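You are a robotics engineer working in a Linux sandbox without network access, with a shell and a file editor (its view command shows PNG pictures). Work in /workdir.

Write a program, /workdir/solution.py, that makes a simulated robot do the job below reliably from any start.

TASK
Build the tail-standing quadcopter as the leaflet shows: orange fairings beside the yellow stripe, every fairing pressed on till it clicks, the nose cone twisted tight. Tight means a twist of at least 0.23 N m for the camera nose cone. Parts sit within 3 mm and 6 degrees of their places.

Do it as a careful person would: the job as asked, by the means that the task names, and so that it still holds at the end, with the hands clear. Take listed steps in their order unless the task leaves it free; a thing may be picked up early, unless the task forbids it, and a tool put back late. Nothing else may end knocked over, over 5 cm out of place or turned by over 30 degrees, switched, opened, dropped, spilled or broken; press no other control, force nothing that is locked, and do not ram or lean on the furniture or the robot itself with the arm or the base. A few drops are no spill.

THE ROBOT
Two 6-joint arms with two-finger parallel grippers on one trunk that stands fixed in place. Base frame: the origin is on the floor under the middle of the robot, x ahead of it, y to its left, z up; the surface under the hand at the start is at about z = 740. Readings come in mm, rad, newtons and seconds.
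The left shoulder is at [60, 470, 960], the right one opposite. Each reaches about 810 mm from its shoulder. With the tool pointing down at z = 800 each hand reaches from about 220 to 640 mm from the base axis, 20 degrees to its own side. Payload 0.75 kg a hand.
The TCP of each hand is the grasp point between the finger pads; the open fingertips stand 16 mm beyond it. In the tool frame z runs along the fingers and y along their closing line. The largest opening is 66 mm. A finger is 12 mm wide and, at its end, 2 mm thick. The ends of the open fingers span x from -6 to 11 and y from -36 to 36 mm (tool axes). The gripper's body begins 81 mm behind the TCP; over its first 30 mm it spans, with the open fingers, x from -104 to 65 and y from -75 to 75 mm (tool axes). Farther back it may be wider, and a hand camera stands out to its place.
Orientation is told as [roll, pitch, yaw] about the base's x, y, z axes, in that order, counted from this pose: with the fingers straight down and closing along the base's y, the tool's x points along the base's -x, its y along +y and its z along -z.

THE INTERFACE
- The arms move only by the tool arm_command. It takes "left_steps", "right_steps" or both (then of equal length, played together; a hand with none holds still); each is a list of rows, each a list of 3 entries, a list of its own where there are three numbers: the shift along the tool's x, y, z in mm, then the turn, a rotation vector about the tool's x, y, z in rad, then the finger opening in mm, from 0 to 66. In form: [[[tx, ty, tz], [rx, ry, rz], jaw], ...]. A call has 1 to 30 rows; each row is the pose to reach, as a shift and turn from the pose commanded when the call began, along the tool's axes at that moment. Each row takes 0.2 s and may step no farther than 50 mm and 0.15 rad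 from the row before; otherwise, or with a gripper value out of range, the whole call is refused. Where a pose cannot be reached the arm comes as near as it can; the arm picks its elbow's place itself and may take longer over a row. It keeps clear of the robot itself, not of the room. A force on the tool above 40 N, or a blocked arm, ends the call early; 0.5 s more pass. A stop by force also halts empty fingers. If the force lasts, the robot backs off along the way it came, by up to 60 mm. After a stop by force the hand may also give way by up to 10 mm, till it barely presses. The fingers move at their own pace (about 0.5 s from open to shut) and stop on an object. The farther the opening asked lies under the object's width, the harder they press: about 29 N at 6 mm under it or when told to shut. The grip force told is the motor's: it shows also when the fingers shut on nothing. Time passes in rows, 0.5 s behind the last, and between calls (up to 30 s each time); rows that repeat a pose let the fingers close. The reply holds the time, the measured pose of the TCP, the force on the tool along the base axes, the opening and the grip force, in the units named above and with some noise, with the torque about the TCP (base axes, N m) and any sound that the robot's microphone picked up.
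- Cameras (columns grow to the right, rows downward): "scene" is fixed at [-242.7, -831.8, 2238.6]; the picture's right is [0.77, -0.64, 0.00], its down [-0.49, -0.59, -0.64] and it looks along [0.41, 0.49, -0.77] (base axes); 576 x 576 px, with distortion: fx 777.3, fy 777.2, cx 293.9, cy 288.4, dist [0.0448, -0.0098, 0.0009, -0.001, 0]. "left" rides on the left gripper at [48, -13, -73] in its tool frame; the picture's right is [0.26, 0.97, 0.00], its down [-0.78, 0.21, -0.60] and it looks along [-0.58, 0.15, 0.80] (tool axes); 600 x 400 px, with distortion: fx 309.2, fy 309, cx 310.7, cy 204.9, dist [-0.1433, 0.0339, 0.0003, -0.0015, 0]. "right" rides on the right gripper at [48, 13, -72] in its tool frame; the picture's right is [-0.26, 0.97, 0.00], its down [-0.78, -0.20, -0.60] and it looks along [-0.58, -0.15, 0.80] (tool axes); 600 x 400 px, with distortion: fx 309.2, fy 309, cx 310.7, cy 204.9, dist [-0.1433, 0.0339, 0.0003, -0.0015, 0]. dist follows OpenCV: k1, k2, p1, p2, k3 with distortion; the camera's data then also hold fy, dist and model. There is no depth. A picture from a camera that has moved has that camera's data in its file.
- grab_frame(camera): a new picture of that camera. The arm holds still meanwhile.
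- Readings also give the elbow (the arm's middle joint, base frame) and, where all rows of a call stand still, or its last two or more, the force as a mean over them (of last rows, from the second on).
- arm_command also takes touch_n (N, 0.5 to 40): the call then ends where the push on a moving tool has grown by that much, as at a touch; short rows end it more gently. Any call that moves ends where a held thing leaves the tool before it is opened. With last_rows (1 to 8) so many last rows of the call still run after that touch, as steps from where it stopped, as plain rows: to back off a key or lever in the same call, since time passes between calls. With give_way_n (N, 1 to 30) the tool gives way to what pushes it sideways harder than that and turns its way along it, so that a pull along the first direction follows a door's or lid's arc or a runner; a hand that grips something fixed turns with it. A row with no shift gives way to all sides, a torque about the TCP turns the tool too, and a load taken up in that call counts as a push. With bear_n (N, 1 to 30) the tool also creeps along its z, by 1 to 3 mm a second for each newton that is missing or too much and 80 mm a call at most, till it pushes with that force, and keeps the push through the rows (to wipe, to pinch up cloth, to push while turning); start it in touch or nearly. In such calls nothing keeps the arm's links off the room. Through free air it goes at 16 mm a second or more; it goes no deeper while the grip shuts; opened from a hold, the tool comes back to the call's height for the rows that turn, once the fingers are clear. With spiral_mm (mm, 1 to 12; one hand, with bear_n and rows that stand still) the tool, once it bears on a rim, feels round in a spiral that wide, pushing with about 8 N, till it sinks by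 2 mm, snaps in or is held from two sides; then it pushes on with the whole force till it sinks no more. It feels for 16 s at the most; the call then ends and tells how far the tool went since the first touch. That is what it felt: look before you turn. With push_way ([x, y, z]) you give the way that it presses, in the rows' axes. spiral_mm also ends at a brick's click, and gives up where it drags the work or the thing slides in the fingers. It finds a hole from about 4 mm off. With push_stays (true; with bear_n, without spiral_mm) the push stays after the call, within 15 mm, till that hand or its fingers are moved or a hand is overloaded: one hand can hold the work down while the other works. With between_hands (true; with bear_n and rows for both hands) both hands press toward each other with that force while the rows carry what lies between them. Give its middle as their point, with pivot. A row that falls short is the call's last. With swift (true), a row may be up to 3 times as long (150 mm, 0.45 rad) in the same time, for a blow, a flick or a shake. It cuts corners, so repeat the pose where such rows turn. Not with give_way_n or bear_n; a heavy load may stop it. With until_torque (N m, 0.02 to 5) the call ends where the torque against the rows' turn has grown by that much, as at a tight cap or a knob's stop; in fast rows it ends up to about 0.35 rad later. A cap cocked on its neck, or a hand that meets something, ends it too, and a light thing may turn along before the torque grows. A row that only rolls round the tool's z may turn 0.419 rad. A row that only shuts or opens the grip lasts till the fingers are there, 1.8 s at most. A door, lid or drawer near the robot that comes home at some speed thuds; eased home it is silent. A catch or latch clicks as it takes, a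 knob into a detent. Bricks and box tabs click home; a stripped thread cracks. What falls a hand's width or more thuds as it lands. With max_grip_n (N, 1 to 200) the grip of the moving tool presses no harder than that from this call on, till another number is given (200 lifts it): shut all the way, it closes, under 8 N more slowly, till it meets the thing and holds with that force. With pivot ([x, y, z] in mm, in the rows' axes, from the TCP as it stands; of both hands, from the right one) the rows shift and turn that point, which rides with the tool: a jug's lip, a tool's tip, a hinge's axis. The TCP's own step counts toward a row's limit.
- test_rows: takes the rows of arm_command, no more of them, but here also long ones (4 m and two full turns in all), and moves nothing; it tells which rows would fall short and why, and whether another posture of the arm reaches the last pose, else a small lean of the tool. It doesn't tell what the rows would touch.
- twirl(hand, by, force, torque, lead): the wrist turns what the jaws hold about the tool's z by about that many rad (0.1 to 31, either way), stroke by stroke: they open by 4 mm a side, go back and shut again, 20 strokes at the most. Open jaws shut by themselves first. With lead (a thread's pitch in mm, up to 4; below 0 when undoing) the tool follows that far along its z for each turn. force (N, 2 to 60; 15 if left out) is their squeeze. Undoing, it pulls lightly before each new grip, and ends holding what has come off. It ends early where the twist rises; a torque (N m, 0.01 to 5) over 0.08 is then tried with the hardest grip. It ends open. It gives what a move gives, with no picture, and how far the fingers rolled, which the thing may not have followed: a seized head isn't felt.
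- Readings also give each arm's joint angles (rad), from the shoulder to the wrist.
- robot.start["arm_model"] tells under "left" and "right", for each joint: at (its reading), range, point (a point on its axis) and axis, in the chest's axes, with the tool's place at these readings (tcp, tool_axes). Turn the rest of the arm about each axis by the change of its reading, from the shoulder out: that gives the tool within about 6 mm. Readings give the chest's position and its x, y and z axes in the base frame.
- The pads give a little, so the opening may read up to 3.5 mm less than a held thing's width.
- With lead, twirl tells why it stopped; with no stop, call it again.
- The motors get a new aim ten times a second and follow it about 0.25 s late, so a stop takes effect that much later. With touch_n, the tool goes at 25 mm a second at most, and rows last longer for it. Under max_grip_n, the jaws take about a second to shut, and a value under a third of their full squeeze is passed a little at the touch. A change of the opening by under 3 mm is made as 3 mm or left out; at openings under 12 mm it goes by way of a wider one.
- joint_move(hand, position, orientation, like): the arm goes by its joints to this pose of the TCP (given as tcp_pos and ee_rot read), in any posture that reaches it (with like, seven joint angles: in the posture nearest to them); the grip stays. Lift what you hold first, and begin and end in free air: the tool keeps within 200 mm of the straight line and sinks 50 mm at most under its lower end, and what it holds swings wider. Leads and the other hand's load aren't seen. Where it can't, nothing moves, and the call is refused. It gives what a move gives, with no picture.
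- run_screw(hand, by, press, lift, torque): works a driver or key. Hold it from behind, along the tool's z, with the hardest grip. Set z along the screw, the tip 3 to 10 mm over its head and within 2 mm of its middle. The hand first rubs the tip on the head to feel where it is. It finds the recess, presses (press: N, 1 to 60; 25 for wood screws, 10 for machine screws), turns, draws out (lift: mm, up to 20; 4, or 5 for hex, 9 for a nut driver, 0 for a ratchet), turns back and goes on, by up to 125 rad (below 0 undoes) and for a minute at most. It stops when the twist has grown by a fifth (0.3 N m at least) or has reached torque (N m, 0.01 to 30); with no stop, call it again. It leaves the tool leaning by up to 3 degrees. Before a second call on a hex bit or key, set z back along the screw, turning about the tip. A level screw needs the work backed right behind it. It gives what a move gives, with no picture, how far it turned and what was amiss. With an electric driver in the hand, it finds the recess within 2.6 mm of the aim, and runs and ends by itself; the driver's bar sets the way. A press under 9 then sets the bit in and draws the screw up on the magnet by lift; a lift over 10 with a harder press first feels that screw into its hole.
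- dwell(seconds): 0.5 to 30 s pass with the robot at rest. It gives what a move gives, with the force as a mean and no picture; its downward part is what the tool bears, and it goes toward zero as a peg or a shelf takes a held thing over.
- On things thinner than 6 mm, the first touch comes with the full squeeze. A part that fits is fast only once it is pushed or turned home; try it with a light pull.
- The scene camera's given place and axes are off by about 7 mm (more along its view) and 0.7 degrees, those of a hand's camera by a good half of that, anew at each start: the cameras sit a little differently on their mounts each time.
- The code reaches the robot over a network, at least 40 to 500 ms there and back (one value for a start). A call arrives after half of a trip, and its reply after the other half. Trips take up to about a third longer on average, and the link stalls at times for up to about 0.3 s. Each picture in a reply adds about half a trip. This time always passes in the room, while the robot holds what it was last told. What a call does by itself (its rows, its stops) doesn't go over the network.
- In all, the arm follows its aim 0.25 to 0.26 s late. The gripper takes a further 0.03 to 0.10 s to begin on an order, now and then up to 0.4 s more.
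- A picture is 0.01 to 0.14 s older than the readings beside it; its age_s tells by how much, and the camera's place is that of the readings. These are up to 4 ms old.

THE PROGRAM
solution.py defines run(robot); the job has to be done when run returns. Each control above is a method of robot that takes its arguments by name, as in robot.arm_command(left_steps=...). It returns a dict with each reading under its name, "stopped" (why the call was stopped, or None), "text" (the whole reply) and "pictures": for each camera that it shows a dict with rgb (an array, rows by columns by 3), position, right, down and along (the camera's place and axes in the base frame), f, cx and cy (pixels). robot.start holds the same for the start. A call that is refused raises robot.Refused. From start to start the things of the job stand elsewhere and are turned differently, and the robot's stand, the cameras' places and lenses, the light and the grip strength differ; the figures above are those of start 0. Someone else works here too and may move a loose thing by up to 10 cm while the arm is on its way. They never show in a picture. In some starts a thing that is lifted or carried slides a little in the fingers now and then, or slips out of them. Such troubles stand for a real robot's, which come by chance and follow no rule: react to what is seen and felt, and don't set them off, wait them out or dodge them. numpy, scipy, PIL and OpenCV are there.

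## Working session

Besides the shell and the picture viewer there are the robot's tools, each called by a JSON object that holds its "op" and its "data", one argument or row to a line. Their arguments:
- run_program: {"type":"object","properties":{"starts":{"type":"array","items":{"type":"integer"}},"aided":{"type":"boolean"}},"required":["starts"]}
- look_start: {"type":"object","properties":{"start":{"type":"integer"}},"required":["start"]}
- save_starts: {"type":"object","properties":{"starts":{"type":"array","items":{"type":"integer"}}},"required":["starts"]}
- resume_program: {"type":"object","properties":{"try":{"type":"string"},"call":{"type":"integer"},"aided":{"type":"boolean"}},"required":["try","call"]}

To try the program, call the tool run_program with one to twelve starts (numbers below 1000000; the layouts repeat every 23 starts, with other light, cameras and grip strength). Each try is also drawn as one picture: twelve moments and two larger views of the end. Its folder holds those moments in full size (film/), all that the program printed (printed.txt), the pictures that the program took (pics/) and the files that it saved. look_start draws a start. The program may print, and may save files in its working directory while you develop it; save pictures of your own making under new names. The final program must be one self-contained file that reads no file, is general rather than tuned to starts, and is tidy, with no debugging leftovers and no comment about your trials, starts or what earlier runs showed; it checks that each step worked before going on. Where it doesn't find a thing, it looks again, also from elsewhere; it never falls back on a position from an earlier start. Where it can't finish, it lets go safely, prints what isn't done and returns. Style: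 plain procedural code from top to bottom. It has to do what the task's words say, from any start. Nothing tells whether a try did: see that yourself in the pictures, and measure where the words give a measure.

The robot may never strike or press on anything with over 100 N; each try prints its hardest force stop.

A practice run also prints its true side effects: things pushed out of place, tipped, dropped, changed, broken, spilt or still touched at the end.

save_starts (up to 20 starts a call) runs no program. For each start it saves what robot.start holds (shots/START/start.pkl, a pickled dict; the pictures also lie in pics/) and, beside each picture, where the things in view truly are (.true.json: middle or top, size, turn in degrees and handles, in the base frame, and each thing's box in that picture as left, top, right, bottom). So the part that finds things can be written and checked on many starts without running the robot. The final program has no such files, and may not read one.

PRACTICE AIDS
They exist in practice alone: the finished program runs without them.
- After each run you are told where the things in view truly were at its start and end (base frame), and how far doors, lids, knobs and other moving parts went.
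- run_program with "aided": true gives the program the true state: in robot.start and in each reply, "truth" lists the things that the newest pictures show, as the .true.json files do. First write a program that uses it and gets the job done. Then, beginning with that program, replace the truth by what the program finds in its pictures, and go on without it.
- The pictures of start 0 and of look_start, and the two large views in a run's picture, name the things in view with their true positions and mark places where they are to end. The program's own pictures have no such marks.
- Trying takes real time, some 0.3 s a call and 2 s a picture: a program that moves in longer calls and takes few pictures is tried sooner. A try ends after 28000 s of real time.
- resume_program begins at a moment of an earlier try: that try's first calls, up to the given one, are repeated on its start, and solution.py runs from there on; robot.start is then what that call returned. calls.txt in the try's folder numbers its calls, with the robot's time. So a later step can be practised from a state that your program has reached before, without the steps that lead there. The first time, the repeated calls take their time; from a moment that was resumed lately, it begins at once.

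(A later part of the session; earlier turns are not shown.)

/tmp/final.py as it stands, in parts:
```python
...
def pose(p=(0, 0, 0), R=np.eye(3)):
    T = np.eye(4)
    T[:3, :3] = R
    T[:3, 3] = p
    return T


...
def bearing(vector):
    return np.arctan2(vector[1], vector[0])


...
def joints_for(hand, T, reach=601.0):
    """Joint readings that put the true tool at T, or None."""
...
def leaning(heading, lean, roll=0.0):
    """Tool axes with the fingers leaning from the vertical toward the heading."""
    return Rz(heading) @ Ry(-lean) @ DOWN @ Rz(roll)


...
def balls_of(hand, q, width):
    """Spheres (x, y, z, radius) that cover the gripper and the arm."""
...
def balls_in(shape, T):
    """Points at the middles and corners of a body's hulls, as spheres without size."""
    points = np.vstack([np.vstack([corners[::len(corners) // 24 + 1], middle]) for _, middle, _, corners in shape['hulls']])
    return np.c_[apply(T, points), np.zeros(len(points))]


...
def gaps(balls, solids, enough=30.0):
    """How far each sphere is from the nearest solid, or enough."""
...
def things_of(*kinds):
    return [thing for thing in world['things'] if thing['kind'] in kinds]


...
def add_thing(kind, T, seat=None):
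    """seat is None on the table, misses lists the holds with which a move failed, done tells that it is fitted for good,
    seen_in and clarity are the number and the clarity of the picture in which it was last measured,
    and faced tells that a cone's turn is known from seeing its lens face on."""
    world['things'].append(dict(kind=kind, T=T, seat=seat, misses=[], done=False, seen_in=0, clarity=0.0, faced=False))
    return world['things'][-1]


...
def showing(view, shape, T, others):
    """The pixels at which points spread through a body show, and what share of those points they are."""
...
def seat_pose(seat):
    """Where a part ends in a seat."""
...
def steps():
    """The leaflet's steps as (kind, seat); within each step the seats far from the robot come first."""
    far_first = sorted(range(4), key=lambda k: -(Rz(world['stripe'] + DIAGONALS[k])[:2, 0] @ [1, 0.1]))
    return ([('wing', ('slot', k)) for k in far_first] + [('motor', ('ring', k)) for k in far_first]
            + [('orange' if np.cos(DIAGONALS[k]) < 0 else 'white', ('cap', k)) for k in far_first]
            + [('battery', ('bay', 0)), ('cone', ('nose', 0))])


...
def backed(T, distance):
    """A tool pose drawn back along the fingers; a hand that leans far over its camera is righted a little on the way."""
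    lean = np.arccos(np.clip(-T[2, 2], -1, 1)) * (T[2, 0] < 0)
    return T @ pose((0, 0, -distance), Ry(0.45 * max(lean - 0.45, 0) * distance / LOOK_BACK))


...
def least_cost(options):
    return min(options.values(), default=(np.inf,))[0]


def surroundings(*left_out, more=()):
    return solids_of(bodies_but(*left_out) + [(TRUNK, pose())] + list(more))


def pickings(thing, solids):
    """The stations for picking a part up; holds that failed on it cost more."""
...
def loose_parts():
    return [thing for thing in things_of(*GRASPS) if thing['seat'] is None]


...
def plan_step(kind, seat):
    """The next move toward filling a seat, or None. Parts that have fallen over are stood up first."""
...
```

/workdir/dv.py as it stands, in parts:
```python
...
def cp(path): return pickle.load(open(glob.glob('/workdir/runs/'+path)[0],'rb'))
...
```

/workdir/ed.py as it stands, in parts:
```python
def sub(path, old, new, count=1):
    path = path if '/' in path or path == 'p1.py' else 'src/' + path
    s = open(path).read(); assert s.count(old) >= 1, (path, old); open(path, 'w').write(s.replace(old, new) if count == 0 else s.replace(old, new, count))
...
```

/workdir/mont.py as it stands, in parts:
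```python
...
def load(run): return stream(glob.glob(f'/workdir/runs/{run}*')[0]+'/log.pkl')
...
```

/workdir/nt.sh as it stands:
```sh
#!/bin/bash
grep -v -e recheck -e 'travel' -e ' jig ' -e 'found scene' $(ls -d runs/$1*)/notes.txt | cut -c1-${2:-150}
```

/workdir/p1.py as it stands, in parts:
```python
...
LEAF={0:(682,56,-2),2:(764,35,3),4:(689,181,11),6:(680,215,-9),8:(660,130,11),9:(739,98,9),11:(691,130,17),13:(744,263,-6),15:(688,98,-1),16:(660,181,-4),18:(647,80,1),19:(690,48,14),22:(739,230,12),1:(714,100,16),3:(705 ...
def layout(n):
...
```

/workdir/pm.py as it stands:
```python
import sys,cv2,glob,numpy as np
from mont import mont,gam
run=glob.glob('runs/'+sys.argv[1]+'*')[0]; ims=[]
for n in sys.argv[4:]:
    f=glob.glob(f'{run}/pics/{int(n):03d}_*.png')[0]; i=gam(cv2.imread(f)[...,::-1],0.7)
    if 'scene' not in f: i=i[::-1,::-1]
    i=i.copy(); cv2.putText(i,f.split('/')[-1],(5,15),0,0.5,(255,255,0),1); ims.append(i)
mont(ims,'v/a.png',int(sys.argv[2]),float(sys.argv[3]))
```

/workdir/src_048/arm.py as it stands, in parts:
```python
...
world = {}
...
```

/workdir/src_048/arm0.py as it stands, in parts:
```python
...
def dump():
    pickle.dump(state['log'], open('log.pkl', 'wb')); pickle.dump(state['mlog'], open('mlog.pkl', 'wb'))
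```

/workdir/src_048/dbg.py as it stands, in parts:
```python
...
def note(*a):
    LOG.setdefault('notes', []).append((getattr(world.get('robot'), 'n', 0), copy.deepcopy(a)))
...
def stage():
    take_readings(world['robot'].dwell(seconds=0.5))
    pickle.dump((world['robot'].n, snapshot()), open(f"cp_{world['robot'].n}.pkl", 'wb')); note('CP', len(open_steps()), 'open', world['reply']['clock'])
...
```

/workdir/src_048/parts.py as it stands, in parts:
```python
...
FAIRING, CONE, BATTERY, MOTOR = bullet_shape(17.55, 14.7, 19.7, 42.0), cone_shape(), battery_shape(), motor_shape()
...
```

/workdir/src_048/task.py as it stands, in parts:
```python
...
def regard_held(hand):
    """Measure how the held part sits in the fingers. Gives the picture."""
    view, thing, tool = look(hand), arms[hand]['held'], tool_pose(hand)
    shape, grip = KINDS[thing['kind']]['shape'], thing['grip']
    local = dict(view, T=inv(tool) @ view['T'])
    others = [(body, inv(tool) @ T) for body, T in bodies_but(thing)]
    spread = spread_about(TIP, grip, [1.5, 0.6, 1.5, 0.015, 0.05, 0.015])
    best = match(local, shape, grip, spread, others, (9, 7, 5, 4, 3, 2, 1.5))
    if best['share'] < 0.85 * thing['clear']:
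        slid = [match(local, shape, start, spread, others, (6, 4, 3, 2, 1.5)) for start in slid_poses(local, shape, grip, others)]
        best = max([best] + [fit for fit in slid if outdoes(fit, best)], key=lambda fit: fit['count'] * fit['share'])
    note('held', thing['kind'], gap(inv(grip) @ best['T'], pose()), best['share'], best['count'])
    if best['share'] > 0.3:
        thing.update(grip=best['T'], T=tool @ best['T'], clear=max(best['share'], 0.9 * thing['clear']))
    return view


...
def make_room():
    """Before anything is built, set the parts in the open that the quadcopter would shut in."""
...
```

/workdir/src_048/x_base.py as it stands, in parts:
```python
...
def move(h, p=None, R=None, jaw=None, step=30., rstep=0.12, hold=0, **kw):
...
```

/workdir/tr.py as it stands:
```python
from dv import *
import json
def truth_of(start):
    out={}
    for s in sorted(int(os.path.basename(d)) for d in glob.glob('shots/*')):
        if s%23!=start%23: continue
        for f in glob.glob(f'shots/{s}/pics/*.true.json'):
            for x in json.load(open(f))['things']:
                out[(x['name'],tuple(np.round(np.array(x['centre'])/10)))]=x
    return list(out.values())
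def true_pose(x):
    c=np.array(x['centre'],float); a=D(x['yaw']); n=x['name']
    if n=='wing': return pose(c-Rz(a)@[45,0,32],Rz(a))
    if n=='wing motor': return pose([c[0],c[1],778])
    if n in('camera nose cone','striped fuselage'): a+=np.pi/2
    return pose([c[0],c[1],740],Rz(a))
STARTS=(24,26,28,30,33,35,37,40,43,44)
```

```bash
cd /workdir; cat > t48.py <<'E'
from dv import *
for run in sys.argv[1:]:
    last=None; print(run)
    for e in load(run):
        if e['n']>112: break
        w=e['after'][0]
        for t in w['things']:
            if t['kind']=='orange' and np.linalg.norm(t['T'][:2,3]-[640,-50])<25:
                p=t['T'][:3,3]-w['jig'][:3,3]-[112,-53,0]
                if last is None or np.abs(p-last).max()>0.3: print('  ',e['n'],e['cam'],p,'%.2f'%t['clarity'],t['seat'])
                last=p
E
python3 t48.py 034_start84 036_start107 040_start153 046_start222; sed -n '1,150p' src/watch.py
```

```text
034_start84
   23 right [ 2.24  0.79 -0.5 ] 0.25 None
   25 right [ 2.11  1.68 -0.15] 0.27 None
   46 left [ 0.71 -0.27 -0.25] 0.40 None
   56 right [ 0.57 -0.44 -0.04] 0.92 None
   73 right [1.59 0.09 0.49] 0.96 None
   75 right [ 0.53 -0.4   0.32] 1.02 None
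   91 right [ 0.64  0.48 -0.19] 0.69 None
036_start107
   7 right [-2.19  0.15 -0.01] 0.15 None
   23 right [ 0.89  2.21 -0.21] 0.52 None
   48 left [-0.53 -0.19 -0.46] 0.39 None
   56 right [ 0.85  0.16 -0.24] 0.85 None
   77 right [ 0.82 -0.14 -0.01] 0.98 None
   97 right [ 1.62 -0.29 -0.5 ] 0.54 None
   104 right [12.56  1.91 18.55] 0.00 ('hand', 'right')
040_start153
   7 right [-3.79 -0.05 -0.19] 0.08 None
   23 right [ 0.97  1.49 -0.08] 0.52 None
   46 left [ 0.    0.43 -0.54] 0.39 None
   54 right [ 0.61  0.02 -0.42] 0.80 None
   74 right [ 1.75  1.34 -1.93] 0.95 None
   76 right [ 0.71 -0.07 -0.3 ] 0.96 None
   94 right [ 1.79 -0.41 -1.49] 0.45 None
   102 right [ 2.9  -0.29 23.91] 0.45 ('hand', 'right')
046_start222
   5 scene [-1.19  1.03 -0.11] 0.15 None
   24 right [ 2.68  1.47 -0.31] 0.51 None
   47 left [ 1.65 -0.7  -0.54] 0.39 None
   56 right [ 1.25 -0.21  0.14] 0.82 None
   58 right [ 0.52 -0.19 -0.11] 0.89 None
   75 right [ 1.6   1.   -1.73] 0.95 None
   77 right [ 2.11  1.77 -1.82] 0.92 None
   94 right [1.38 0.11 0.17] 0.48 None
   96 right [ 2.97 -0.72 -2.02] 0.49 None


# ---------------------------------------------------------------- keeping track of things

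def rest_of(thing):
    return max(KINDS[thing['kind']]['rests'], key=lambda rest: rest[2, :3] @ thing['T'][2, :3])


def flattened(thing):
    """A thing's pose, put back on the table's level."""
    level = levelled(thing['T'] @ inv(rest_of(thing)))
    level[2, 3] = world['jig'][2, 3]
    return level @ rest_of(thing)


def motors_on_stand():
    return [thing for thing in things_of('motor') if thing['seat'] and thing['seat'][0] == 'stand']


def fits(fit):
    return fit['share'] > 0.3 and fit['colour'] > 0.4 and fit['share'] + fit['colour'] > 1.05


def shifts_within(reach):
    return np.array(list(itertools.product(range(-reach, reach + 1), range(-reach, reach + 1), (-1.2, 0, 1.2))))


def measure_loose(view, thing, others):
    """The best fit of a thing on the table at or near its known pose; lettering and shadows make for false fits nearby."""
    kind, shape, T = thing['kind'], KINDS[thing['kind']]['shape'], flattened(thing)
    spin = 0.005 if kind == 'cone' and not is_lying(T) else 0.1
    fit = measure(view, kind, T, others, 4.0, spin)
    if fit['share'] > 0.7 or sharpness(view, T) < 0.7 or kind == 'leaflet':
        return fit
    angles = np.arange(-0.4, 0.41, 0.05) if kind in ('battery', 'wing') or is_lying(T) else [0]
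    starts = scan(view, shape, [turned(T, angle, middle_of(shape)) for angle in angles], shifts_within(12), others)
    return max([fit] + [measure(view, kind, start, others, 1.5, 0.4 * spin) for start in starts], key=evidence)


def recheck(view, thing):
    """Measure a thing on the table anew if the picture is clear enough for that, and forget it if it isn't there."""
    kind, others = thing['kind'], bodies_but(thing)
    pixels, shown = showing(view, KINDS[kind]['shape'], thing['T'], others)
    if shown < (0.6 if kind == 'leaflet' else 0.3) or sharpness(view, thing['T']) < 0.3:
        return
    clear = clarity(view, thing['T'], shown)
    gone = shown > 0.5 and colour_share(view, kind, pixels) < 0.2
    if clear > 0.6 * min(thing['clarity'], 1.0):
        fit = measure_loose(view, thing, others)
        note('recheck', kind, gap(fit['T'], thing['T'])[[0, 1, 2, 5]], clear, fit['share'], fit['colour'], shown)
        gone = not fits(fit) and (gone or (clear > 0.3 and (shown > 0.6 or fit['colour'] < 0.3)))
        if fits(fit):
            thing.update(T=fit['T'], seen_in=view['number'], fit=fit, clarity=clear)
            for motor in motors_on_stand() if kind == 'stand' else ():
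                motor['T'] = seat_pose(motor['seat'])
    if gone:
        note('gone', kind, thing['T'][:3, 3], clear)
        forget(thing, *(motors_on_stand() if kind == 'stand' else ()))


def reconsider(view, thing):
    """A thing whose edges fit poorly may have fallen over, and a fallen fairing is much like a standing one:
    take the pose that fits clearly better, if there is one."""
    old, fairing = thing['fit'], KINDS[thing['kind']]['shape'] is FAIRING
    fit = best_guess(view, thing['kind'], bodies_but(thing)) if fairing or old['share'] < 0.6 else None
    if fit and np.linalg.norm((fit['T'] - thing['T'])[:2, 3]) < 90 and evidence(fit) > 1.25 * evidence(old) + 10:
        if fit['share'] + fit['colour'] > old['share'] + old['colour'] - 0.05 and (fit['share'] > 0.6 or not fairing):
            note('reconsidered', thing['kind'], gap(fit['T'], thing['T']))
            thing.update(T=fit['T'], fit=fit)


def facing(eye, T):
    """How squarely the lens of a cone at T is seen from a place."""
    lens = T @ LENS
    return unit(eye - lens[:3, 3]) @ lens[:3, 2]


def lens_roughness(view, detail, T, others):
    """The picture's detail where the lens of a cone at T would be, or nan where that can't be seen face on."""
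    points = apply(T @ LENS, [(r * np.cos(a + r), r * np.sin(a + r), 0.3) for r in (1.5, 3.5, 5.5, 7) for a in np.arange(12) * np.pi / 6])
    pixels = pixels_of(view, points)
    seen = in_picture(view, pixels) & ~hidden(points, view['T'][:3, 3], others)
    if facing(view['T'][:3, 3], T) < 0.62 or seen.mean() < 0.8:
        return np.nan
    return np.median(sample(detail, pixels[None, seen]))


def face_cone(view, cone):
    """Only its lens, the one rough spot on the smooth dome, tells how the cone is turned. Tells whether it was seen face on.

    A turn that was measured face on gives way to a poorer measurement only if the lens is seen not to be there."""
    others, scale, light = bodies_but(cone), sharpness(view, cone['T'] @ LENS), np.log(view['rgb'].mean(2) + 4)
    detail = np.abs(cv2.GaussianBlur(light, (0, 0), 0.7 * scale) - cv2.GaussianBlur(light, (0, 0), 1.6 * scale))
    poses = [cone['T'] @ pose(R=Rz(angle)) for angle in np.arange(60) * np.pi / 30]
    rough = np.array([lens_roughness(view, detail, T, others) for T in poses])
    seen, absent = (rough > 0.048).any(), rough[0] < 0.03
    if not (seen or absent):
        return False
    starts = (np.nanargmax(rough) + np.arange(-6, 7)) % 60 if seen else np.flatnonzero(np.isnan(rough))[::2]
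    starts = [k for k in starts if not rough[k] < 0.6 * np.nanmax(rough)]
    T = max((measure(view, 'cone', poses[k], others, 0.5, 0.1) for k in starts), key=evidence)['T']
    faced = seen and facing(view['T'][:3, 3], T) > 0.8
    if faced or absent or not cone['faced']:
        cone.update(T=T, faced=faced)
    note('lens', seen, np.degrees(bearing(T[:3, 0])), facing(view['T'][:3, 3], T))
    return faced


def is_cocked(T):
    return T[2, 2] < np.cos(0.06)


def measure_cone(view, T, others):
    """The best fit of the cone on its neck, turned as at T: upright or, if that is clearly better, cocked on the neck's rim."""
    upright = raised(world['fuselage'], SHOULDER_RING) @ pose(R=Rz(bearing((inv(world['fuselage']) @ T)[:3, 0])))
    best = max((measure(view, 'cone', raised(upright, height), others, 0.8, 0.005, 1.0) for height in (0.5, 2.5)), key=evidence)
    if best['share'] > 0.6:
        return best
    starts = [raised(upright, 4) @ pose(R=turn(Rz(heading)[:, 0] * 0.13)) for heading in np.arange(8) * np.pi / 4]
    fit = max((measure(view, 'cone', start, others, 1.5, 0.005, 1.5, 0.04) for start in starts + [T]), key=evidence)
    return fit if is_cocked(fit['T']) and fit['share'] > 0.45 and fit['count'] > 1.3 * best['count'] else best


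def measure_seated(view, kind, seat, T, others):
    """The best fit of a part in a seat: near T, swung as far as a wing's play allows, or as high as it may have stuck."""
    if kind == 'cone':
        return measure_cone(view, T, others)
    shift, spin = dict(slot=(0.5, 0.025), bay=(0.6, 0.02), stand=(2.0, 0)).get(seat[0], (1.5, 0))
    best = measure(view, kind, T, others, shift, spin, 1.0)
    for swing in np.arange(-0.09, 0.1, 0.03) if seat[0] == 'slot' else ():
        fit = measure(view, kind, turned(seat_pose(seat), swing), others, shift, spin, 1.0)
        if fit['count'] > 1.1 * best['count'] + 3:
            best = fit
    if seat[0] == 'stand' and best['share'] < 0.6:
        starts = scan(view, MOTOR, [T], shifts_within(8), others)
        best = max([best] + [measure(view, kind, start, others, 1.5, 0, 1.0) for start in starts], key=evidence)
    for height in np.arange(4, SEATS[seat[0]][0] + 2, 4) if best['share'] < 0.6 else ():
        fit = measure(view, kind, raised(seat_pose(seat), height), others, shift, spin, 2.0)
        if fit['share'] > best['share'] + 0.15 and fit['count'] > best['count']:
            best = fit
    return best


def least_shown(kind):
    """How much of a seated part must show for it to be judged; motors and the battery are mostly sunk in their seats."""
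    return dict(motor=0.15, battery=0.12).get(kind, 0.3)


def is_home(thing):
    return not is_cocked(thing['T']) if thing['kind'] == 'cone' else gap(thing['T'], seat_pose(thing['seat']))[2] < 2
```

```bash
cd /workdir; ./nt.sh 046_start225 150 | grep -i "cone" | head -12; ls runs/049_start248/pics | grep png | tail -12 | tr '\n' ' '; python3 pm.py 049_start248 3 0.8 $(ls runs/049_start248/pics | grep png | cut -c1-3 | tail -9)
```

```text
575 MOVE cone right (nose,0) 1.79 56.00 [757.7 -235.5 739.7]
577 replan cone [0.22 -0.24 0.6 -0.00 0.00 -0.14] inf
579 MOVE cone right (nose,0) 2.90 51.00 [757.9 -235.7 740.3]
587 gripped cone right 54.00 33.20
589 held cone [0.04 0.02 0.4 0.00 0.00 -0.01] 0.73 129.11
591 held cone [-0.14 0.03 -0.10 0.00 0.00 0.01] 0.76 135.09
597 held cone [-0.5 -0.07 -0.05 -0.00 0.02 0.00] 0.73 129.12
607 seated cone (nose,0) [-0.14 0.17 2.6 -0.3] 0.82 0.91 0.77 
610 seated cone (nose,0) [-0.09 0.22 2.1 -0.3] 0.77 0.89 0.79 
612 seated cone (nose,0) [-0.17 0.4 2.3 -0.3] 0.78 0.96 0.78 
633 seated cone (nose,0) [0.13 0.3 0.6 -1.3] 0.65 0.79 0.77 
635 seated cone (nose,0) [-0.17 0.7 0.3 -1.3] 0.72 0.95 0.75 
502_right.png 512_right.png 522_right.png 524_right.png 526_right.png 534_right.png 536_right.png 548_right.png 555_right.png 557_right.png 560_right.png 563_right.png 
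```

View /workdir/v/a.png

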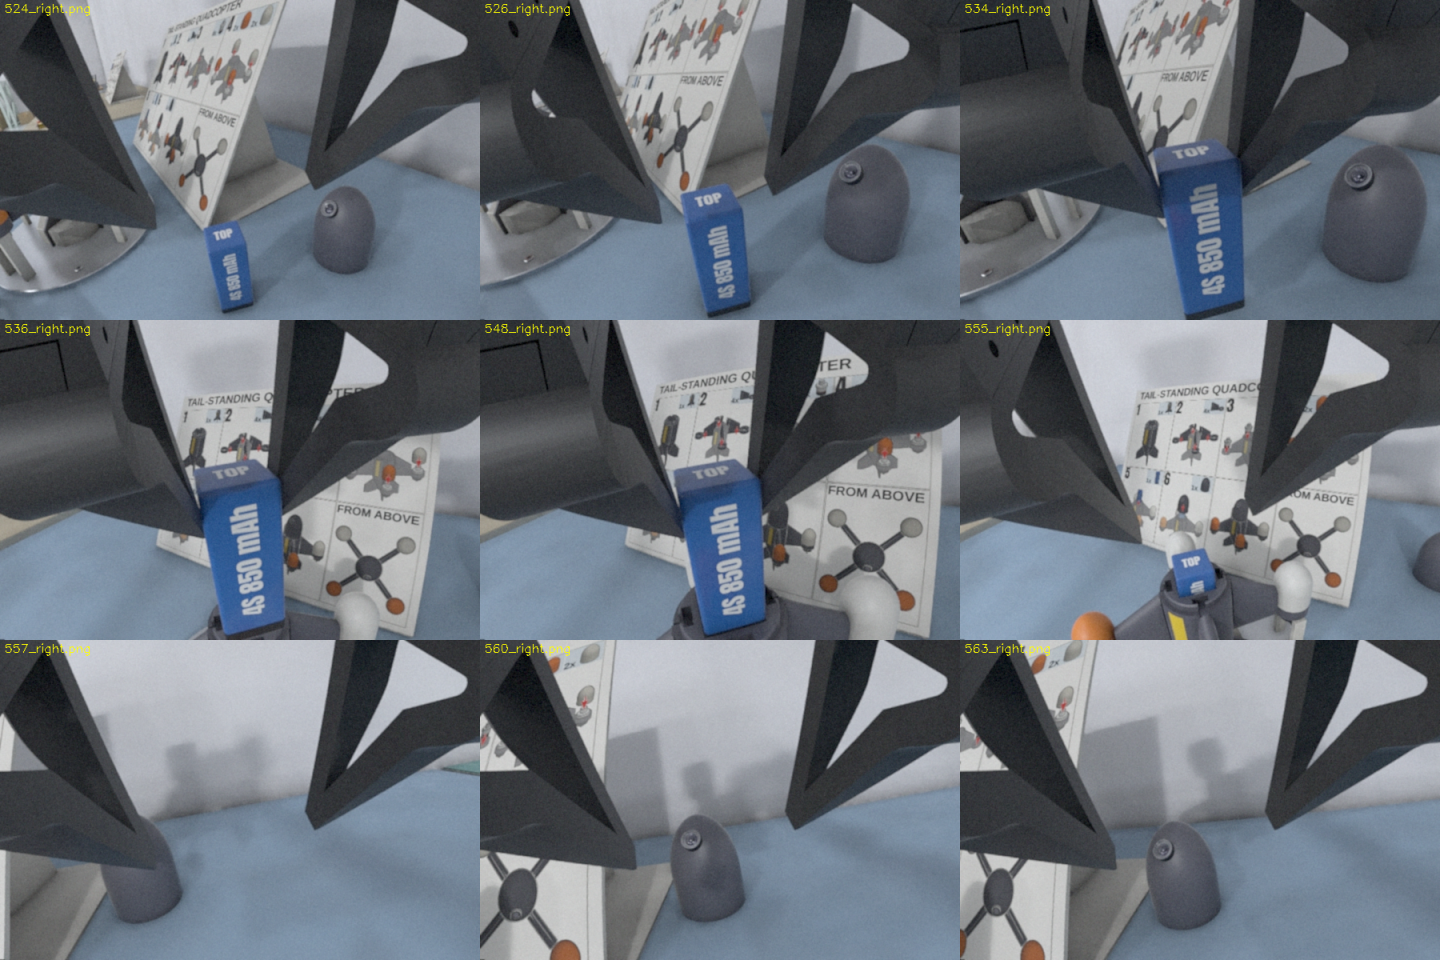

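```bash
cd /workdir; ls runs/046_start225 | grep cp_5; cat > t49.py <<'E'
from dv import *
from scipy.optimize import differential_evolution
n,(w,a)=cp('046_start225/cp_575.pkl'); world.update(w); arms.update(a)
th=things_of('cone')[0]; print(th['T'][:3,3],things_of('leaflet')[0]['T'][:3,3],world['jig'][:3,3])
th['T']=pose((7,66,0))@th['T']
solids=surroundings(th); T=th['T']; nf=2*len(FINGER_BALLS)
t0=time.time(); print(plan_step('cone',('nose',0)),time.time()-t0)
def ev(p,z,bite,op,full=False):
    head,lean,roll=p
    R=leaning(D(head),D(lean),D(roll)); tool=pose(T[:3,3]+[0,0,z]-R@(TIP-[0,0,bite]),R)
    q=joints_for('right',tool,603)
    if q is None: return 50
    def room(q,op):
        b=balls_of('right',q,op); g=np.minimum(gaps(b,solids),b[:,2]-b[:,3]-world['jig'][2,3]); return g[:nf].min(),g[nf:].min()
    r=np.array([room(q,op),room(q,54)]).min(0)
    back=[joints_for('right',backed(tool,d),603) for d in (12,25,55)]
    if any(b is None for b in back): return 50
    rb=np.array([room(b,op) for b in back]).min(0)
    if full: return (*r,*rb,np.degrees(np.arcsin(R[2,1])),q[1],q[2])
    return -min(r[0],rb[0],r[1]/2,rb[1]/2)
for rr in ((-.1,.1),(-20,20),(-60,60),(120,240)):
  for z,bite in ((33,0),(43,0),(43,-7)):
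    s=differential_evolution(ev,[(0,60),(45,85),rr],args=(z,bite,62),seed=1,maxiter=25,popsize=12,polish=False,tol=1e-3)
    if s.fun<49: print(rr,z,bite,'%.1f'%-s.fun,s.x.round(),np.array(ev(s.x,z,bite,62,True)),flush=True)
E
time python3 t49.py
```

```text
cp_506.pkl
cp_52.pkl
cp_575.pkl
cp_579.pkl
[ 757.67 -235.49  739.71] [660.46  86.09 741.06] [521.21  -2.45 740.36]
{'cost': np.float64(21.8223511345238), 'thing': {'kind': 'cone', 'T': array([[   1.  ,    0.  ,   -0.  ,  764.67],
       [  -0.  ,    1.  ,    0.  , -169.49],
       [   0.  ,   -0.  ,    1.  ,  739.71],
       [   0.  ,    0.  ,    0.  ,    1.  ]]), 'seat': None, 'misses': [], 'done': False, 'seen_in': 126, 'clarity': np.float64(0.5286633183260254), 'faced': False, 'fit': {'T': array([[   1.  ,    0.  ,   -0.  ,  757.67],
       [  -0.  ,    1.  ,    0.  , -235.49],
       [   0.  ,   -0.  ,    1.  ,  739.71],
       [   0.  ,    0.  ,    0.  ,    1.  ]]), 'known': array([[     47.19,      44.89,      53.5 ,   -2258.48,    2446.27,    -276.62],
       [     44.89,     212.19,     -50.98,   -9195.7 ,    2306.52,    -788.22],
       [     53.5 ,     -50.98,     156.45,    1802.66,    3459.41,     -48.04],
       [  -2258.48,   -9195.7 ,    1802.66,  438098.08, -120026.75,   49354.75],
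       [   2446.27,    2306.52,    3459.41, -120026.75,  164118.64,  -17987.07],
       [   -276.62,    -788.22,     -48.04,   49354.75,  -17987.07,   16246.4 ]]), 'share': np.float64(0.7148800839518242), 'count': np.float64(94.3641710816408), 'shown': 0.845, 'colour': np.float32(0.96492547)}}, 'hold': ('right', 655), 'hand': 'right', 'grasp': {'T': array([[ -0.36,  -0.26,   0.9 , -16.72],
       [ -0.1 ,   0.97,   0.24,  -4.48],
       [ -0.93,   0.  ,  -0.37,  53.55],
       [  0.  ,   0.  ,   0.  ,   1.  ]]), 'point': array([ 0.,  0., 43.]), 'width': 52.0, 'openings': (66, 62), 'cost': 5, 'use': 'makeshift'}, 'opening': 62, 'seat': ('table', (np.float64(0.5000000000000001), np.float64(-0.8660254037844386), np.float64(0.0), np.float64(570.0), np.float64(0.8660254037844386), np.float64(0.5000000000000001), np.float64(0.0), np.float64(-480.0), np.float64(0.0), np.float64(0.0), np.float64(1.0), np.float64(740.3566460911497), np.float64(0.0), np.float64(0.0), np.float64(0.0), np.float64(1.0)))} 3.28119158744812
(-0.1, 0.1) 43 -7 15.0 [31. 59.  0.] [16.68 30.   21.63 30.    0.07  1.2   0.76]
(-20, 20) 43 -7 15.0 [ 34.  59. -18.] [ 22.05  30.    27.44  30.   -15.33   1.21   0.74]
(-60, 60) 43 -7 15.0 [30. 61. 42.] [19.75 30.   24.37 30.   35.77  1.2   0.79]
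(120, 240) 43 -7 15.0 [ 32.  57. 133.] [22.13 30.   28.74 30.   37.32  1.21  0.72]
real	0m5.101s
user	0m5.356s
sys	0m0.108s
```

```bash
cd /workdir; cat > t50.py <<'E'
import glob,re,numpy as np
n=0
for run in sorted(glob.glob('runs/0[34]*/notes.txt')):
    L=[l.split(None,1) for l in open(run) if l[0].isdigit()]
    if sum('MOVE' in l[1] for l in L)<12: continue
    n+=1
    for i,(c,t) in enumerate(L):
        if t.startswith('MOVE'):
            kind=t.split()[1]; p=np.array(re.findall(r'\[(.*?)\]',t)[-1].split(),float)
            for j in range(i+1,min(i+40,len(L))):
                u=L[j][1]
                if u.startswith(('gripped','hover','MOVE')): break
                if u.startswith('found') and u.split()[2]==kind:
                    q=np.array(re.findall(r'\[(.*?)\]',u)[0].split(),float); d=np.linalg.norm((q-p)[:2])
                    if d>12 and p[2]<745: print(run[5:-10],c,kind,p[:2].round(),q[:2].round(),round(d),'reach',round(min(np.hypot(q[0]-60,abs(q[1])-470),999)))
                    break
print(n)
E
python3 t50.py; python3 - <<'E'
from tr import *
for n in range(23):
    out=[]
    for x in truth_of(n):
        if 'fuselage' in x['name'] or 'stand' in x['name'] or 'leaflet' in x['name']: continue
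        p=true_pose(x)[:3,3]; r=np.hypot(p[0]-60,abs(p[1])-470)
        if r>670: out.append('%s %.0f'%(x['name'].split()[-1 if 'fair' not in x['name'] else 0],r))
    print(n,out)
E
```

```text
034_start71 141 wing [510. 200.] [513. 123.] 76 reach 570
034_start81 338 white [ 581. -230.] [ 642. -240.] 61 reach 625
034_start90 559 cone [ 668. -248.] [ 703. -200.] 59 reach 697
036_start106 170 wing [350.   1.] [459. 286.] 305 reach 439
036_start107 284 wing [350.  -1.] [224.  -8.] 126 reach 491
036_start109 155 wing [423. 297.] [387. 370.] 82 reach 342
036_start113 498 orange [ 571. -159.] [ 600. -236.] 83 reach 589
042_start168 331 white [ 535. -249.] [ 464. -243.] 71 reach 464
043_start187 418 orange [ 642. -409.] [ 568. -410.] 75 reach 511
043_start195 144 wing [461. 317.] [444. 225.] 94 reach 455
043_start203 75 wing [405. 122.] [325. 159.] 88 reach 409
046_start220 58 wing [383. 372.] [402. 228.] 146 reach 420
048_start234 165 wing [471. 398.] [547. 500.] 127 reach 488
048_start235 227 wing [580. 164.] [661. 240.] 111 reach 644
59
0 ['battery 680']
1 ['cone 737', 'tray 704']
2 ['cone 671']
3 ['cone 699']
4 ['battery 674', 'cone 704']
5 ['battery 684']
6 ['battery 746', 'orange 676', 'cone 679']
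7 ['battery 680']
8 ['battery 678', 'cone 719']
9 ['battery 691', 'orange 690']
10 ['battery 732', 'cone 701']
11 ['battery 688']
12 ['cone 744']
13 []
14 ['battery 697']
15 ['white 688', 'orange 712', 'tray 704']
16 ['battery 671', 'cone 755']
17 ['cone 712']
18 ['cone 743']
19 ['battery 691', 'cone 709']
20 ['battery 728']
21 ['battery 742']
22 ['battery 754', 'cone 727']
```

```bash
cd /workdir; cat > t51.py <<'E'
from p1 import *
part=int(sys.argv[1]); rng=np.random.default_rng(part); out=[]
order=['wing','motor','orange','white','battery','cone']
def stage_for(n,kind):
    layout(n)
    for k,seat in steps():
        if k==kind or (kind in('orange','white') and k in ('orange','white')): break
        T=[t for t in things_of(k) if not t['done']]
        t=T[0] if T else add_thing(k,pose()); t.update(seat=seat,T=seat_pose(seat),done=True)
for rep in range(int(sys.argv[2])):
  for n in range(23):
    for kind in ('wing','orange','white','battery','cone'):
        stage_for(n,kind); T=[t for t in things_of(kind) if not t['done']]
        if not T: continue
        t=T[rng.integers(len(T))]; T0=t['T']; solids=surroundings(t)
        for _ in range(50):
            t['T']=pose(rng.uniform(55,100)*Rz(rng.uniform(0,FULL))[:,0])@T0
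            b=balls_in(KINDS[kind]['shape'],t['T'])
            if gaps(b,solids).min()>10 and b[:,0].min()>230: break
        else: continue
        fixed=surroundings(*loose_parts()); res=None
        for s in SLACKS:
            world['slack']=s; c=least_cost(pickings(t,fixed))
            if c<np.inf: res=s; break
        world['slack']=0
        p=t['T'][:3,3]; out.append((n,kind,t['T'].copy(),res,c))
        if res is None or res>2: print(n,kind,p[:2].round(),'reach %.0f'%np.hypot(p[0]-60,abs(p[1])-470),'jig %.0f'%np.linalg.norm((p-world['jig'][:3,3])[:2]),LEAF.get(n),res,'%.1f'%c,flush=True)
pickle.dump(out,open(f'mc{part}.pkl','wb')); print(len(out),sum(o[3] is None for o in out))
E
(time python3 t51.py 0 4 > mc0.txt) 2>&1 | grep real & python3 t51.py 1 4 > mc1.txt; wait; sort -k2,2 -k1,1n mc0.txt mc1.txt
```

```text
real	1m3.615s
460 31
460 32
4 battery [670. -38.] reach 748 jig 150 (689, 181, 11) None inf
5 battery [ 780. -177.] reach 777 jig 310 (717, 168, -4) None inf
6 battery [720.  -4.] reach 809 jig 195 (680, 215, -9) None inf
6 battery [739. -82.] reach 782 jig 229 (680, 215, -9) None inf
6 battery [749. -19.] reach 823 jig 224 (680, 215, -9) None inf
6 battery [758. -88.] reach 795 jig 249 (680, 215, -9) None inf
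6 battery [774. -31.] reach 838 jig 251 (680, 215, -9) None inf
8 battery [657. -52.] reach 729 jig 142 (660, 130, 11) None inf
10 battery [699. -56.] reach 761 jig 183 (687, 197, 2) None inf
10 battery [716. -34.] reach 788 jig 194 (687, 197, 2) None inf
10 battery [723. -63.] reach 778 jig 208 (687, 197, 2) None inf
10 battery [749. -60.] reach 802 jig 232 (687, 197, 2) None inf
10 battery [763. -92.] reach 798 jig 255 (687, 197, 2) None inf
13 battery [620. -99.] reach 672 jig 138 (744, 263, -6) None inf
13 battery [693. -81.] reach 743 jig 186 (744, 263, -6) None inf
13 battery [708. -83.] reach 755 jig 201 (744, 263, -6) None inf
14 battery [ 793. -212.] reach 778 jig 342 (703, 69, 15) None inf
20 battery [702. -26.] reach 780 jig 179 (766, 169, 3) None inf
21 battery [ 757. -139.] reach 772 jig 271 (711, 227, -13) None inf
21 battery [ 762. -146.] reach 773 jig 278 (711, 227, -13) None inf
21 battery [694.  -6.] reach 786 jig 169 (711, 227, -13) None inf
21 battery [743.   2.] reach 828 jig 218 (711, 227, -13) None inf
21 battery [750. -56.] reach 805 jig 232 (711, 227, -13) None inf
21 battery [786. -94.] reach 817 jig 277 (711, 227, -13) None inf
22 battery [ 778. -132.] reach 793 jig 285 (739, 230, 12) None inf
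22 battery [694. -22.] reach 776 jig 171 (739, 230, 12) None inf
22 battery [780. -52.] reach 833 jig 261 (739, 230, 12) None inf
1 cone [ 776. -125.] reach 794 jig 280 (714, 100, 16) None inf
1 cone [ 780. -139.] reach 792 jig 290 (714, 100, 16) None inf
1 cone [ 799. -137.] reach 811 jig 306 (714, 100, 16) None inf
3 cone [ 823. -303.] reach 781 jig 360 (705, -46, 3) None inf
4 cone [ 778. -197.] reach 768 jig 321 (689, 181, 11) None inf
4 cone [ 795. -227.] reach 774 jig 353 (689, 181, 11) None inf
4 cone [ 803. -235.] reach 779 jig 364 (689, 181, 11) None inf
4 cone [ 803. -269.] reach 770 jig 387 (689, 181, 11) None inf
8 cone [ 795. -158.] reach 798 jig 313 (660, 130, 11) None inf
8 cone [ 795. -205.] reach 781 jig 339 (660, 130, 11) None inf
8 cone [ 796. -229.] reach 775 jig 355 (660, 130, 11) None inf
8 cone [ 818. -196.] reach 806 jig 352 (660, 130, 11) None inf
10 cone [ 806. -209.] reach 791 jig 351 (687, 197, 2) None inf
12 cone [ 791. -237.] reach 767 jig 356 (655, 120, 5) None inf
12 cone [796. -97.] reach 825 jig 288 (655, 120, 5) None inf
16 cone [ 794. -214.] reach 778 jig 344 (660, 181, -4) None inf
16 cone [750. -95.] reach 786 jig 244 (660, 181, -4) None inf
16 cone [753. -88.] reach 791 jig 244 (660, 181, -4) None inf
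16 cone [759. -74.] reach 804 jig 246 (660, 181, -4) None inf
16 cone [785. -85.] reach 821 jig 273 (660, 181, -4) None inf
17 cone [ 813. -275.] reach 777 jig 337 (682, 64, 15) None inf
18 cone [ 794. -169.] reach 794 jig 318 (647, 80, 1) None inf
18 cone [ 807. -183.] reach 800 jig 336 (647, 80, 1) None inf
18 cone [ 823. -221.] reach 802 jig 371 (647, 80, 1) None inf
18 cone [ 854. -246.] reach 825 jig 411 (647, 80, 1) None inf
19 cone [ 826. -220.] reach 806 jig 373 (690, 48, 14) None inf
22 cone [ 795. -201.] reach 782 jig 336 (739, 230, 12) None inf
22 cone [ 825. -222.] reach 805 jig 374 (739, 230, 12) None inf
9 orange [697. -49.] reach 764 jig 179 (739, 98, 9) None inf
9 orange [701. -90.] reach 745 jig 198 (739, 98, 9) 4.0 8.5
15 orange [659.  29.] reach 743 jig 137 (688, 98, -1) None inf
18 orange [ 700. -138.] reach 721 jig 223 (647, 80, 1) 2.4 6.9
3 white [ 652. -149.] reach 673 jig 136 (705, -46, 3) None inf
12 white [ 798. -311.] reach 755 jig 414 (655, 120, 5) None inf
15 white [ 731. -110.] reach 761 jig 234 (688, 98, -1) None inf
17 white [ 668. -118.] reach 702 jig 144 (682, 64, 15) None inf
20 white [ 737. -125.] reach 759 jig 246 (766, 169, 3) None inf
2 wing [713. 261.] reach 686 jig 321 (764, 35, 3) None inf
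```

```bash
cd /workdir; for r in runs/04[0-9]_*; do m=$(grep -c MOVE $r/notes.txt 2>/dev/null); p=$(grep -h "Not done\|built" $r/printed.txt | cut -c1-50); l=$(grep LOST $r/notes.txt 2>/dev/null | awk '{print $3}' | tr '\n' ' '); [ -n "$p" ] && [ -n "$l" -o "$p" != "The quadcopter is built." ] && echo "$r moves=$m lost: $l | $p"; done; grep -l built runs/04[0-9]_*/printed.txt | wc -l; sed -n '150,381p' src/watch.py
```

```text
runs/043_start198 moves=22 lost:  | Not done: nose cone twisted tight
runs/044_start209 moves=10 lost: cone cone  | Not done: fill
runs/046_start223 moves=0 lost:  | Not done: the whole job, as the jig with the fusel
runs/046_start224 moves=19 lost: white  | The quadcopter is built.
runs/048_start238 moves=21 lost: motor  | The quadcopter is built.
runs/049_start245 moves= lost:  | Not done: orange in cap 2; battery in bay 0; cone 
runs/049_start248 moves= lost:  | Not done: cone in nose 0; nose cone twisted tight
53
    return not is_cocked(thing['T']) if thing['kind'] == 'cone' else gap(thing['T'], seat_pose(thing['seat']))[2] < 2


def remeasure(view, thing):
    """Measure a seated part anew. Tells whether it is there, or gives None if the picture can't tell."""
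    others = bodies_but(thing)
    if showing(view, KINDS[thing['kind']]['shape'], thing['T'], others)[1] < least_shown(thing['kind']):
        return None
    fit = measure_seated(view, thing['kind'], thing['seat'], thing['T'], others)
    there = fit['share'] > 0.38 and (fits(fit) or fit['share'] > 0.6)
    if there:
        thing.update(T=fit['T'], seen_in=view['number'])
    return there


def remeasure_fuselage(view):
    """The fuselage has a little play in the jig, so its place is taken anew from every close picture."""
    guess = nudged(world['fuselage'], 0.3 * gap(world['jig'] @ pose(R=Rz(world['stripe'])), world['fuselage']))
    top = np.eye(6)
    top[:3, 3:] = np.cross([0, 0, FUSELAGE_TOP], np.eye(3)).T
    spread = top @ np.diag([0.5, 0.5, 0.25, 0.001, 0.001, 0.01]) ** 2 @ top.T
    fit = match(view, FUSELAGE, guess, spread, bodies_but(), (4, 3, 2, 1.5))
    note('fuselage', apply(fit['T'], [0, 0, FUSELAGE_TOP]) - apply(world['jig'], [0, 0, FUSELAGE_TOP]), fit['share'], fit['count'])
    if fit['share'] > 0.5 and fit['count'] > 60:
        world['fuselage'] = fit['T']


def discover_seated(view, kind, seat):
    """Add the part that the picture shows in a seat that was thought to be empty, if there is one."""
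    T, others = seat_pose(seat), bodies_but()
    if sharpness(view, T) > 0.8 and showing(view, KINDS[kind]['shape'], T, others)[1] > 1.6 * least_shown(kind):
        fit = measure_seated(view, kind, seat, T, others)
        if fit['share'] > 0.45 and (kind == 'motor' or fit['colour'] > 0.7):
            thing = add_thing(kind, fit['T'], seat)
            thing['done'] = seat[0] not in ('stand', 'cap') and is_home(thing)


def observe(view):
    """Bring the list of things up to date with a picture."""
    for thing in sorted(world['things'], key=lambda thing: -sharpness(view, thing['T'])):
        if thing['seat'] is None and (view['camera'] in HANDS or thing['clarity'] < 0.3):
            recheck(view, thing)
    for kind in list(KINDS)[1:]:
        for seat in vacant_seats(kind):
            if missing(kind) and (seat[0] == 'stand' or seat in world['entered']):
                discover_seated(view, kind, seat)
        while missing(kind) and discover(view, kind):
            pass


def take_turn(hand):
    """Get the other arm out of the way."""
    return park(other(hand))


def outlooks(point, distance, hands, shape=None, T=None, others=()):
    """Postures from which a hand's camera sees a point, or the body around it: the easy and unhindered ones first."""
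    solids, found = surroundings(), []
    for hand in hands:
        outward = bearing(point - arms[hand]['shoulder'])
        for swing, dip in itertools.product((0, -0.45, 0.45, -0.9, 0.9), (1.05, 0.85, 0.65, 0.45)):
            tool = viewpoint(hand, point, outward + swing, dip, distance)
            q = joints_for(hand, tool, 598.0)
            if q is not None and tool[2, 3] > world['jig'][2, 3] + 90:
                points = point[None] if shape is None else apply(T, shape['stuffing'][::5])
                blocked = hidden(points, (tool @ camera_mount(hand))[:3, 3], bodies_but() if shape is None else others).mean()
                cost = strain(q) + 3 * crowding(hand, q, 66, solids) + 5 * blocked + (dip - 0.85) ** 2 + 0.3 * swing ** 2
                if cost < np.inf:
                    found.append((cost + 1.0 * (hand != hands[0]), hand, q))
    return [entry[1:] for entry in sorted(found, key=lambda entry: entry[0])]


def look_from(hand, q):
    """A picture from this posture with the fingers out of the way, or None."""
    if not arms[hand]['held']:
        arms[hand]['jaw'] = 66.0
    return look(hand) if take_turn(hand) and travel(hand, q) else None


def nearest_hands(point):
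    return sorted(HANDS, key=lambda hand: np.linalg.norm(point - arms[hand]['shoulder']))


def look_over(point, distance=330.0, choice=0):
    """Look at a place on the table with the nearer hand, and note what is there."""
    found = outlooks(np.array([point[0], point[1], world['jig'][2, 3] + 20]), distance, nearest_hands(np.r_[point[:2], 0]))
    view = look_from(*found[choice % len(found)]) if found else None
    if view:
        observe(view)


def hints(kind):
    """Places at which the scene camera, with both arms out of the way, shows something like a thing of this kind."""
    if not (park('left') and park('right')):
        return []
    view, places = look('scene'), []
    observe(view)
    for _, T in search(view, kind, KINDS[kind]['rests'], bodies_but()) if missing(kind) else ():
        place = apply(T, middle_of(KINDS[kind]['shape']))
        if all(np.linalg.norm(place - known) > 70 for known in places):
            places.append(place)
    return places[:3]


def seek(kind, near):
    """Look for the missing things of a kind: near a place, where the scene camera hints at them, and then all over the table."""
    places = sorted(itertools.product((350, 530, 700), range(-450, 451, 180)), key=lambda place: np.linalg.norm(near[:2] - place))
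    if missing(kind):
        look_over(near, 250.0)
    hinted = hints(kind) if missing(kind) else []
    stops = [(place, 230.0, choice) for choice in (0, 5) for place in hinted] + [(near, 230.0, 5)]
    for stop in stops + [(place, 330.0, 0) for place in places] + [(place, 240.0, 6) for place in places]:
        if missing(kind):
            look_over(*stop)


def inspect(hand, thing, view):
    """The picture in which a seated part is found: this one or, if it leaves doubt, one from a better place. Else None."""
    if remeasure(view, thing):
        return view
    shape = KINDS[thing['kind']]['shape']
    middle = apply(thing['T'], middle_of(shape))
    for hand, q in outlooks(middle, 180.0, (hand, other(hand)), shape, thing['T'], bodies_but(thing))[:7:3]:
        view = look_from(hand, q)
        if view and remeasure(view, thing):
            return view
    return None


def find_lens(cone):
    """Look at the seated cone from one side after another till its lens is seen face on. Tells whether it was."""
    found = outlooks(apply(cone['T'], middle_of(CONE)), 190.0, HANDS, CONE, cone['T'], bodies_but(cone))
    for _ in range(min(3, len(found))):
        square = [facing((tool_at(hand, q) @ camera_mount(hand))[:3, 3], cone['T']) for hand, q in found]
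        view = look_from(*found.pop(np.argmax(np.minimum(square, 0.9))))
        if view and remeasure(view, cone) and face_cone(view, cone):
            return True
    return False


# ---------------------------------------------------------------- getting ready

def jig_candidates(view):
    return [T for _, T in search(view, 'jig', KINDS['jig']['rests'], [])[:5]] if view else []


def place_jig(T):
    world['first_jig'] = world['jig'] = pose([*T[:2, 3], TABLE_HEIGHT], levelled(T)[:3, :3])


def find_jig():
    """Find the jig with the scene camera or, failing that, with the hands' cameras from high above the table."""
    view = look('scene')
    for T in jig_candidates(view):
        fit = max((measure(view, 'jig', T @ pose(R=Rz(yaw)), (), 5.0, 0.1) for yaw in np.arange(-3, 4) * np.pi / 14), key=evidence)
        note('scene jig', fit['T'][:3, 3], bearing(fit['T'][:3, 0]), fit['share'])
        if fit['share'] > 0.45 and fit['count'] > 500:
            place_jig(fit['T'])
            observe(view)
            return True
    for hand, q in outlooks(np.array([np.mean(TABLE_X), 0, TABLE_HEIGHT + 120]), 380.0, HANDS)[::3]:
        view = look_from(hand, q)
        for T in jig_candidates(view):
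            place_jig(T)
            if sight_jig(view):
                observe(view)
                park(hand)
                observe(look('scene'))
                return True
        place_jig(pose())
    return False


def stripe_votes(view):
    """For each quarter turn of the fuselage, how well the picture shows the yellow stripe where it would then be."""
    votes = []
    for k in range(4):
        points = apply(world['jig'] @ pose(R=Rz(k * QUARTER_TURN)), [(-28.5, y, z) for y in (-3, 3) for z in range(76, 123, 5)])
        pixels = pixels_of(view, points)
        seen = pixels[in_picture(view, pixels) & ~hidden(points, view['T'][:3, 3], [(JIG, world['jig'])], 0.4)].round().astype(int)
        votes.append((2 * tints(view)['yellow'][seen[:, 1], seen[:, 0]] - 1).sum())
    return np.array(votes)


def learn_arm(hand):
    """Look at the jig from the postures that tell most about this arm's errors. Gives the votes for the stripe, or None."""
    tried, votes = [], []
    solids = surroundings()
    while len(votes) < 8 and len(tried) < 14:
        target = world['jig'][:3, 3] + [0, 0, 100]
        outward, best = bearing(target - arms[hand]['shoulder']), (-np.inf,)
        choices = ((-0.8, -0.4, 0, 0.4, 0.8), (0.45, 0.7, 0.95), (190, 240), (-1.2, -0.6, 0, 0.6, 1.2))
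        for choice in itertools.product(*choices if votes else ((0, -0.3, 0.3), (0.7, 0.9), (240, 290), (0,))):
            tool = viewpoint(hand, target, outward + choice[0], *choice[1:])
            q = joints_for(hand, tool, 595.0)
            if q is not None and choice not in tried and q[4] > 0.25 and tool[2, 3] > target[2] + 75:
                gain = np.linalg.slogdet(jig_spread(hand, q))[1] if votes else 0
                if gain > best[0] and gaps(balls_of(hand, q, 66), solids).min() > 25:
                    best = gain, choice, q
        if len(best) == 1:
            break
        tried.append(best[1])
        view = look_from(hand, best[2])
        if view and sight_jig(view):
            votes.append(stripe_votes(view))
    return np.sum(votes, 0) if len(votes) >= 5 else None


def get_ready(robot):
    """Find the jig, learn both arms' errors on it, and find the parts. Tells whether the work can begin."""
    begin(robot)
    for hand in HANDS:
        arms[hand]['rest'] = rest_posture(hand, np.array(robot.start['pictures']['scene']['position']))
        drive(hand, [arms[hand]['q'] - [0, 0.15, 0, 0, 0, 0], arms[hand]['rest']])
    if not find_jig():
        return False
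    votes = np.zeros(4)
    for hand in HANDS[::-1]:
        seen = learn_arm(hand)
        if seen is None:
            return False
        votes += seen
        side = np.sign(arms[hand]['shoulder'][1])
        for x, y in ((600, 130), (430, 200), (560, 350)):
            look_over((x, side * y))
    note('stripe', votes)
    world['stripe'] = votes.argmax() * QUARTER_TURN
    world['fuselage'] = world['jig'] @ pose(R=Rz(world['stripe']))
    world['ready'] = True
    for kind in list(KINDS)[1:]:
        seek(kind, (things_of('stand')[0]['T'] if kind == 'motor' and things_of('stand') else world['jig'])[:3, 3])
    return True
```

```bash
cd /workdir; cat src/full.py src/e47.py mk.sh; cat > src/e52.py <<'E'

_carry_out = carry_out
def carry_out(move):
    if move['thing']['kind'] == 'orange':
        stage()
        R = (move['thing']['T'] @ move['grasp']['T'])[:3, :3]
        note('GRASP', move['hold'], world['slack'], np.degrees(bearing(R[:, 2])), np.degrees(np.arcsin(R[2, 1])), move['opening'], move['grasp']['point'])
    _carry_out(move)
def build():
    stage()
    make_room()
    return ['rest']
E
python3 - <<'E'
from ed import *
sub('task.py',"""    if best['share'] < 0.85 * thing['clear']:
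""","""    doubtful = shape is FAIRING and showing(local, shape, grip, others)[1] < 0.85 * showing(local, shape, grip, [])[1]
    if best['share'] < 0.85 * thing['clear'] and not doubtful:
""")
sub('task.py','''    """Measure how the held part sits in the fingers. Gives the picture."""''','''    """Measure how the held part sits in the fingers. Gives the picture.

    A part that fits poorly may have slid, but a partly hidden fairing shows too little to tell."""''')
E
./mk.sh dbg.py e52.py full.py
```

```text
class Late(Exception): pass
_play = play
def play(*a, **k):
    if world['reply']['clock'] > CAP: raise Late
    return _play(*a, **k)
CAP = 2600
_run = run
@guarded
def run(robot):
    try: _run(Spy(robot))
    except Late: print('late', len(open_steps()))
_cands = jig_candidates
def jig_candidates(view):
    return [] if view and view['camera'] == 'scene' else _cands(view)
def build():
    print(world['jig'][:3, 3], world['first_jig'][:3, 3], world['stripe'], world['reply']['clock'], [(k, missing(k)) for k in KINDS if missing(k)])
    return []
#!/bin/bash
cd /workdir/src; cat head.py vision.py parts.py arm.py calib.py hand.py find.py plan.py watch.py task.py "$@" > ../solution.py; python3 -m py_compile ../solution.py
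```

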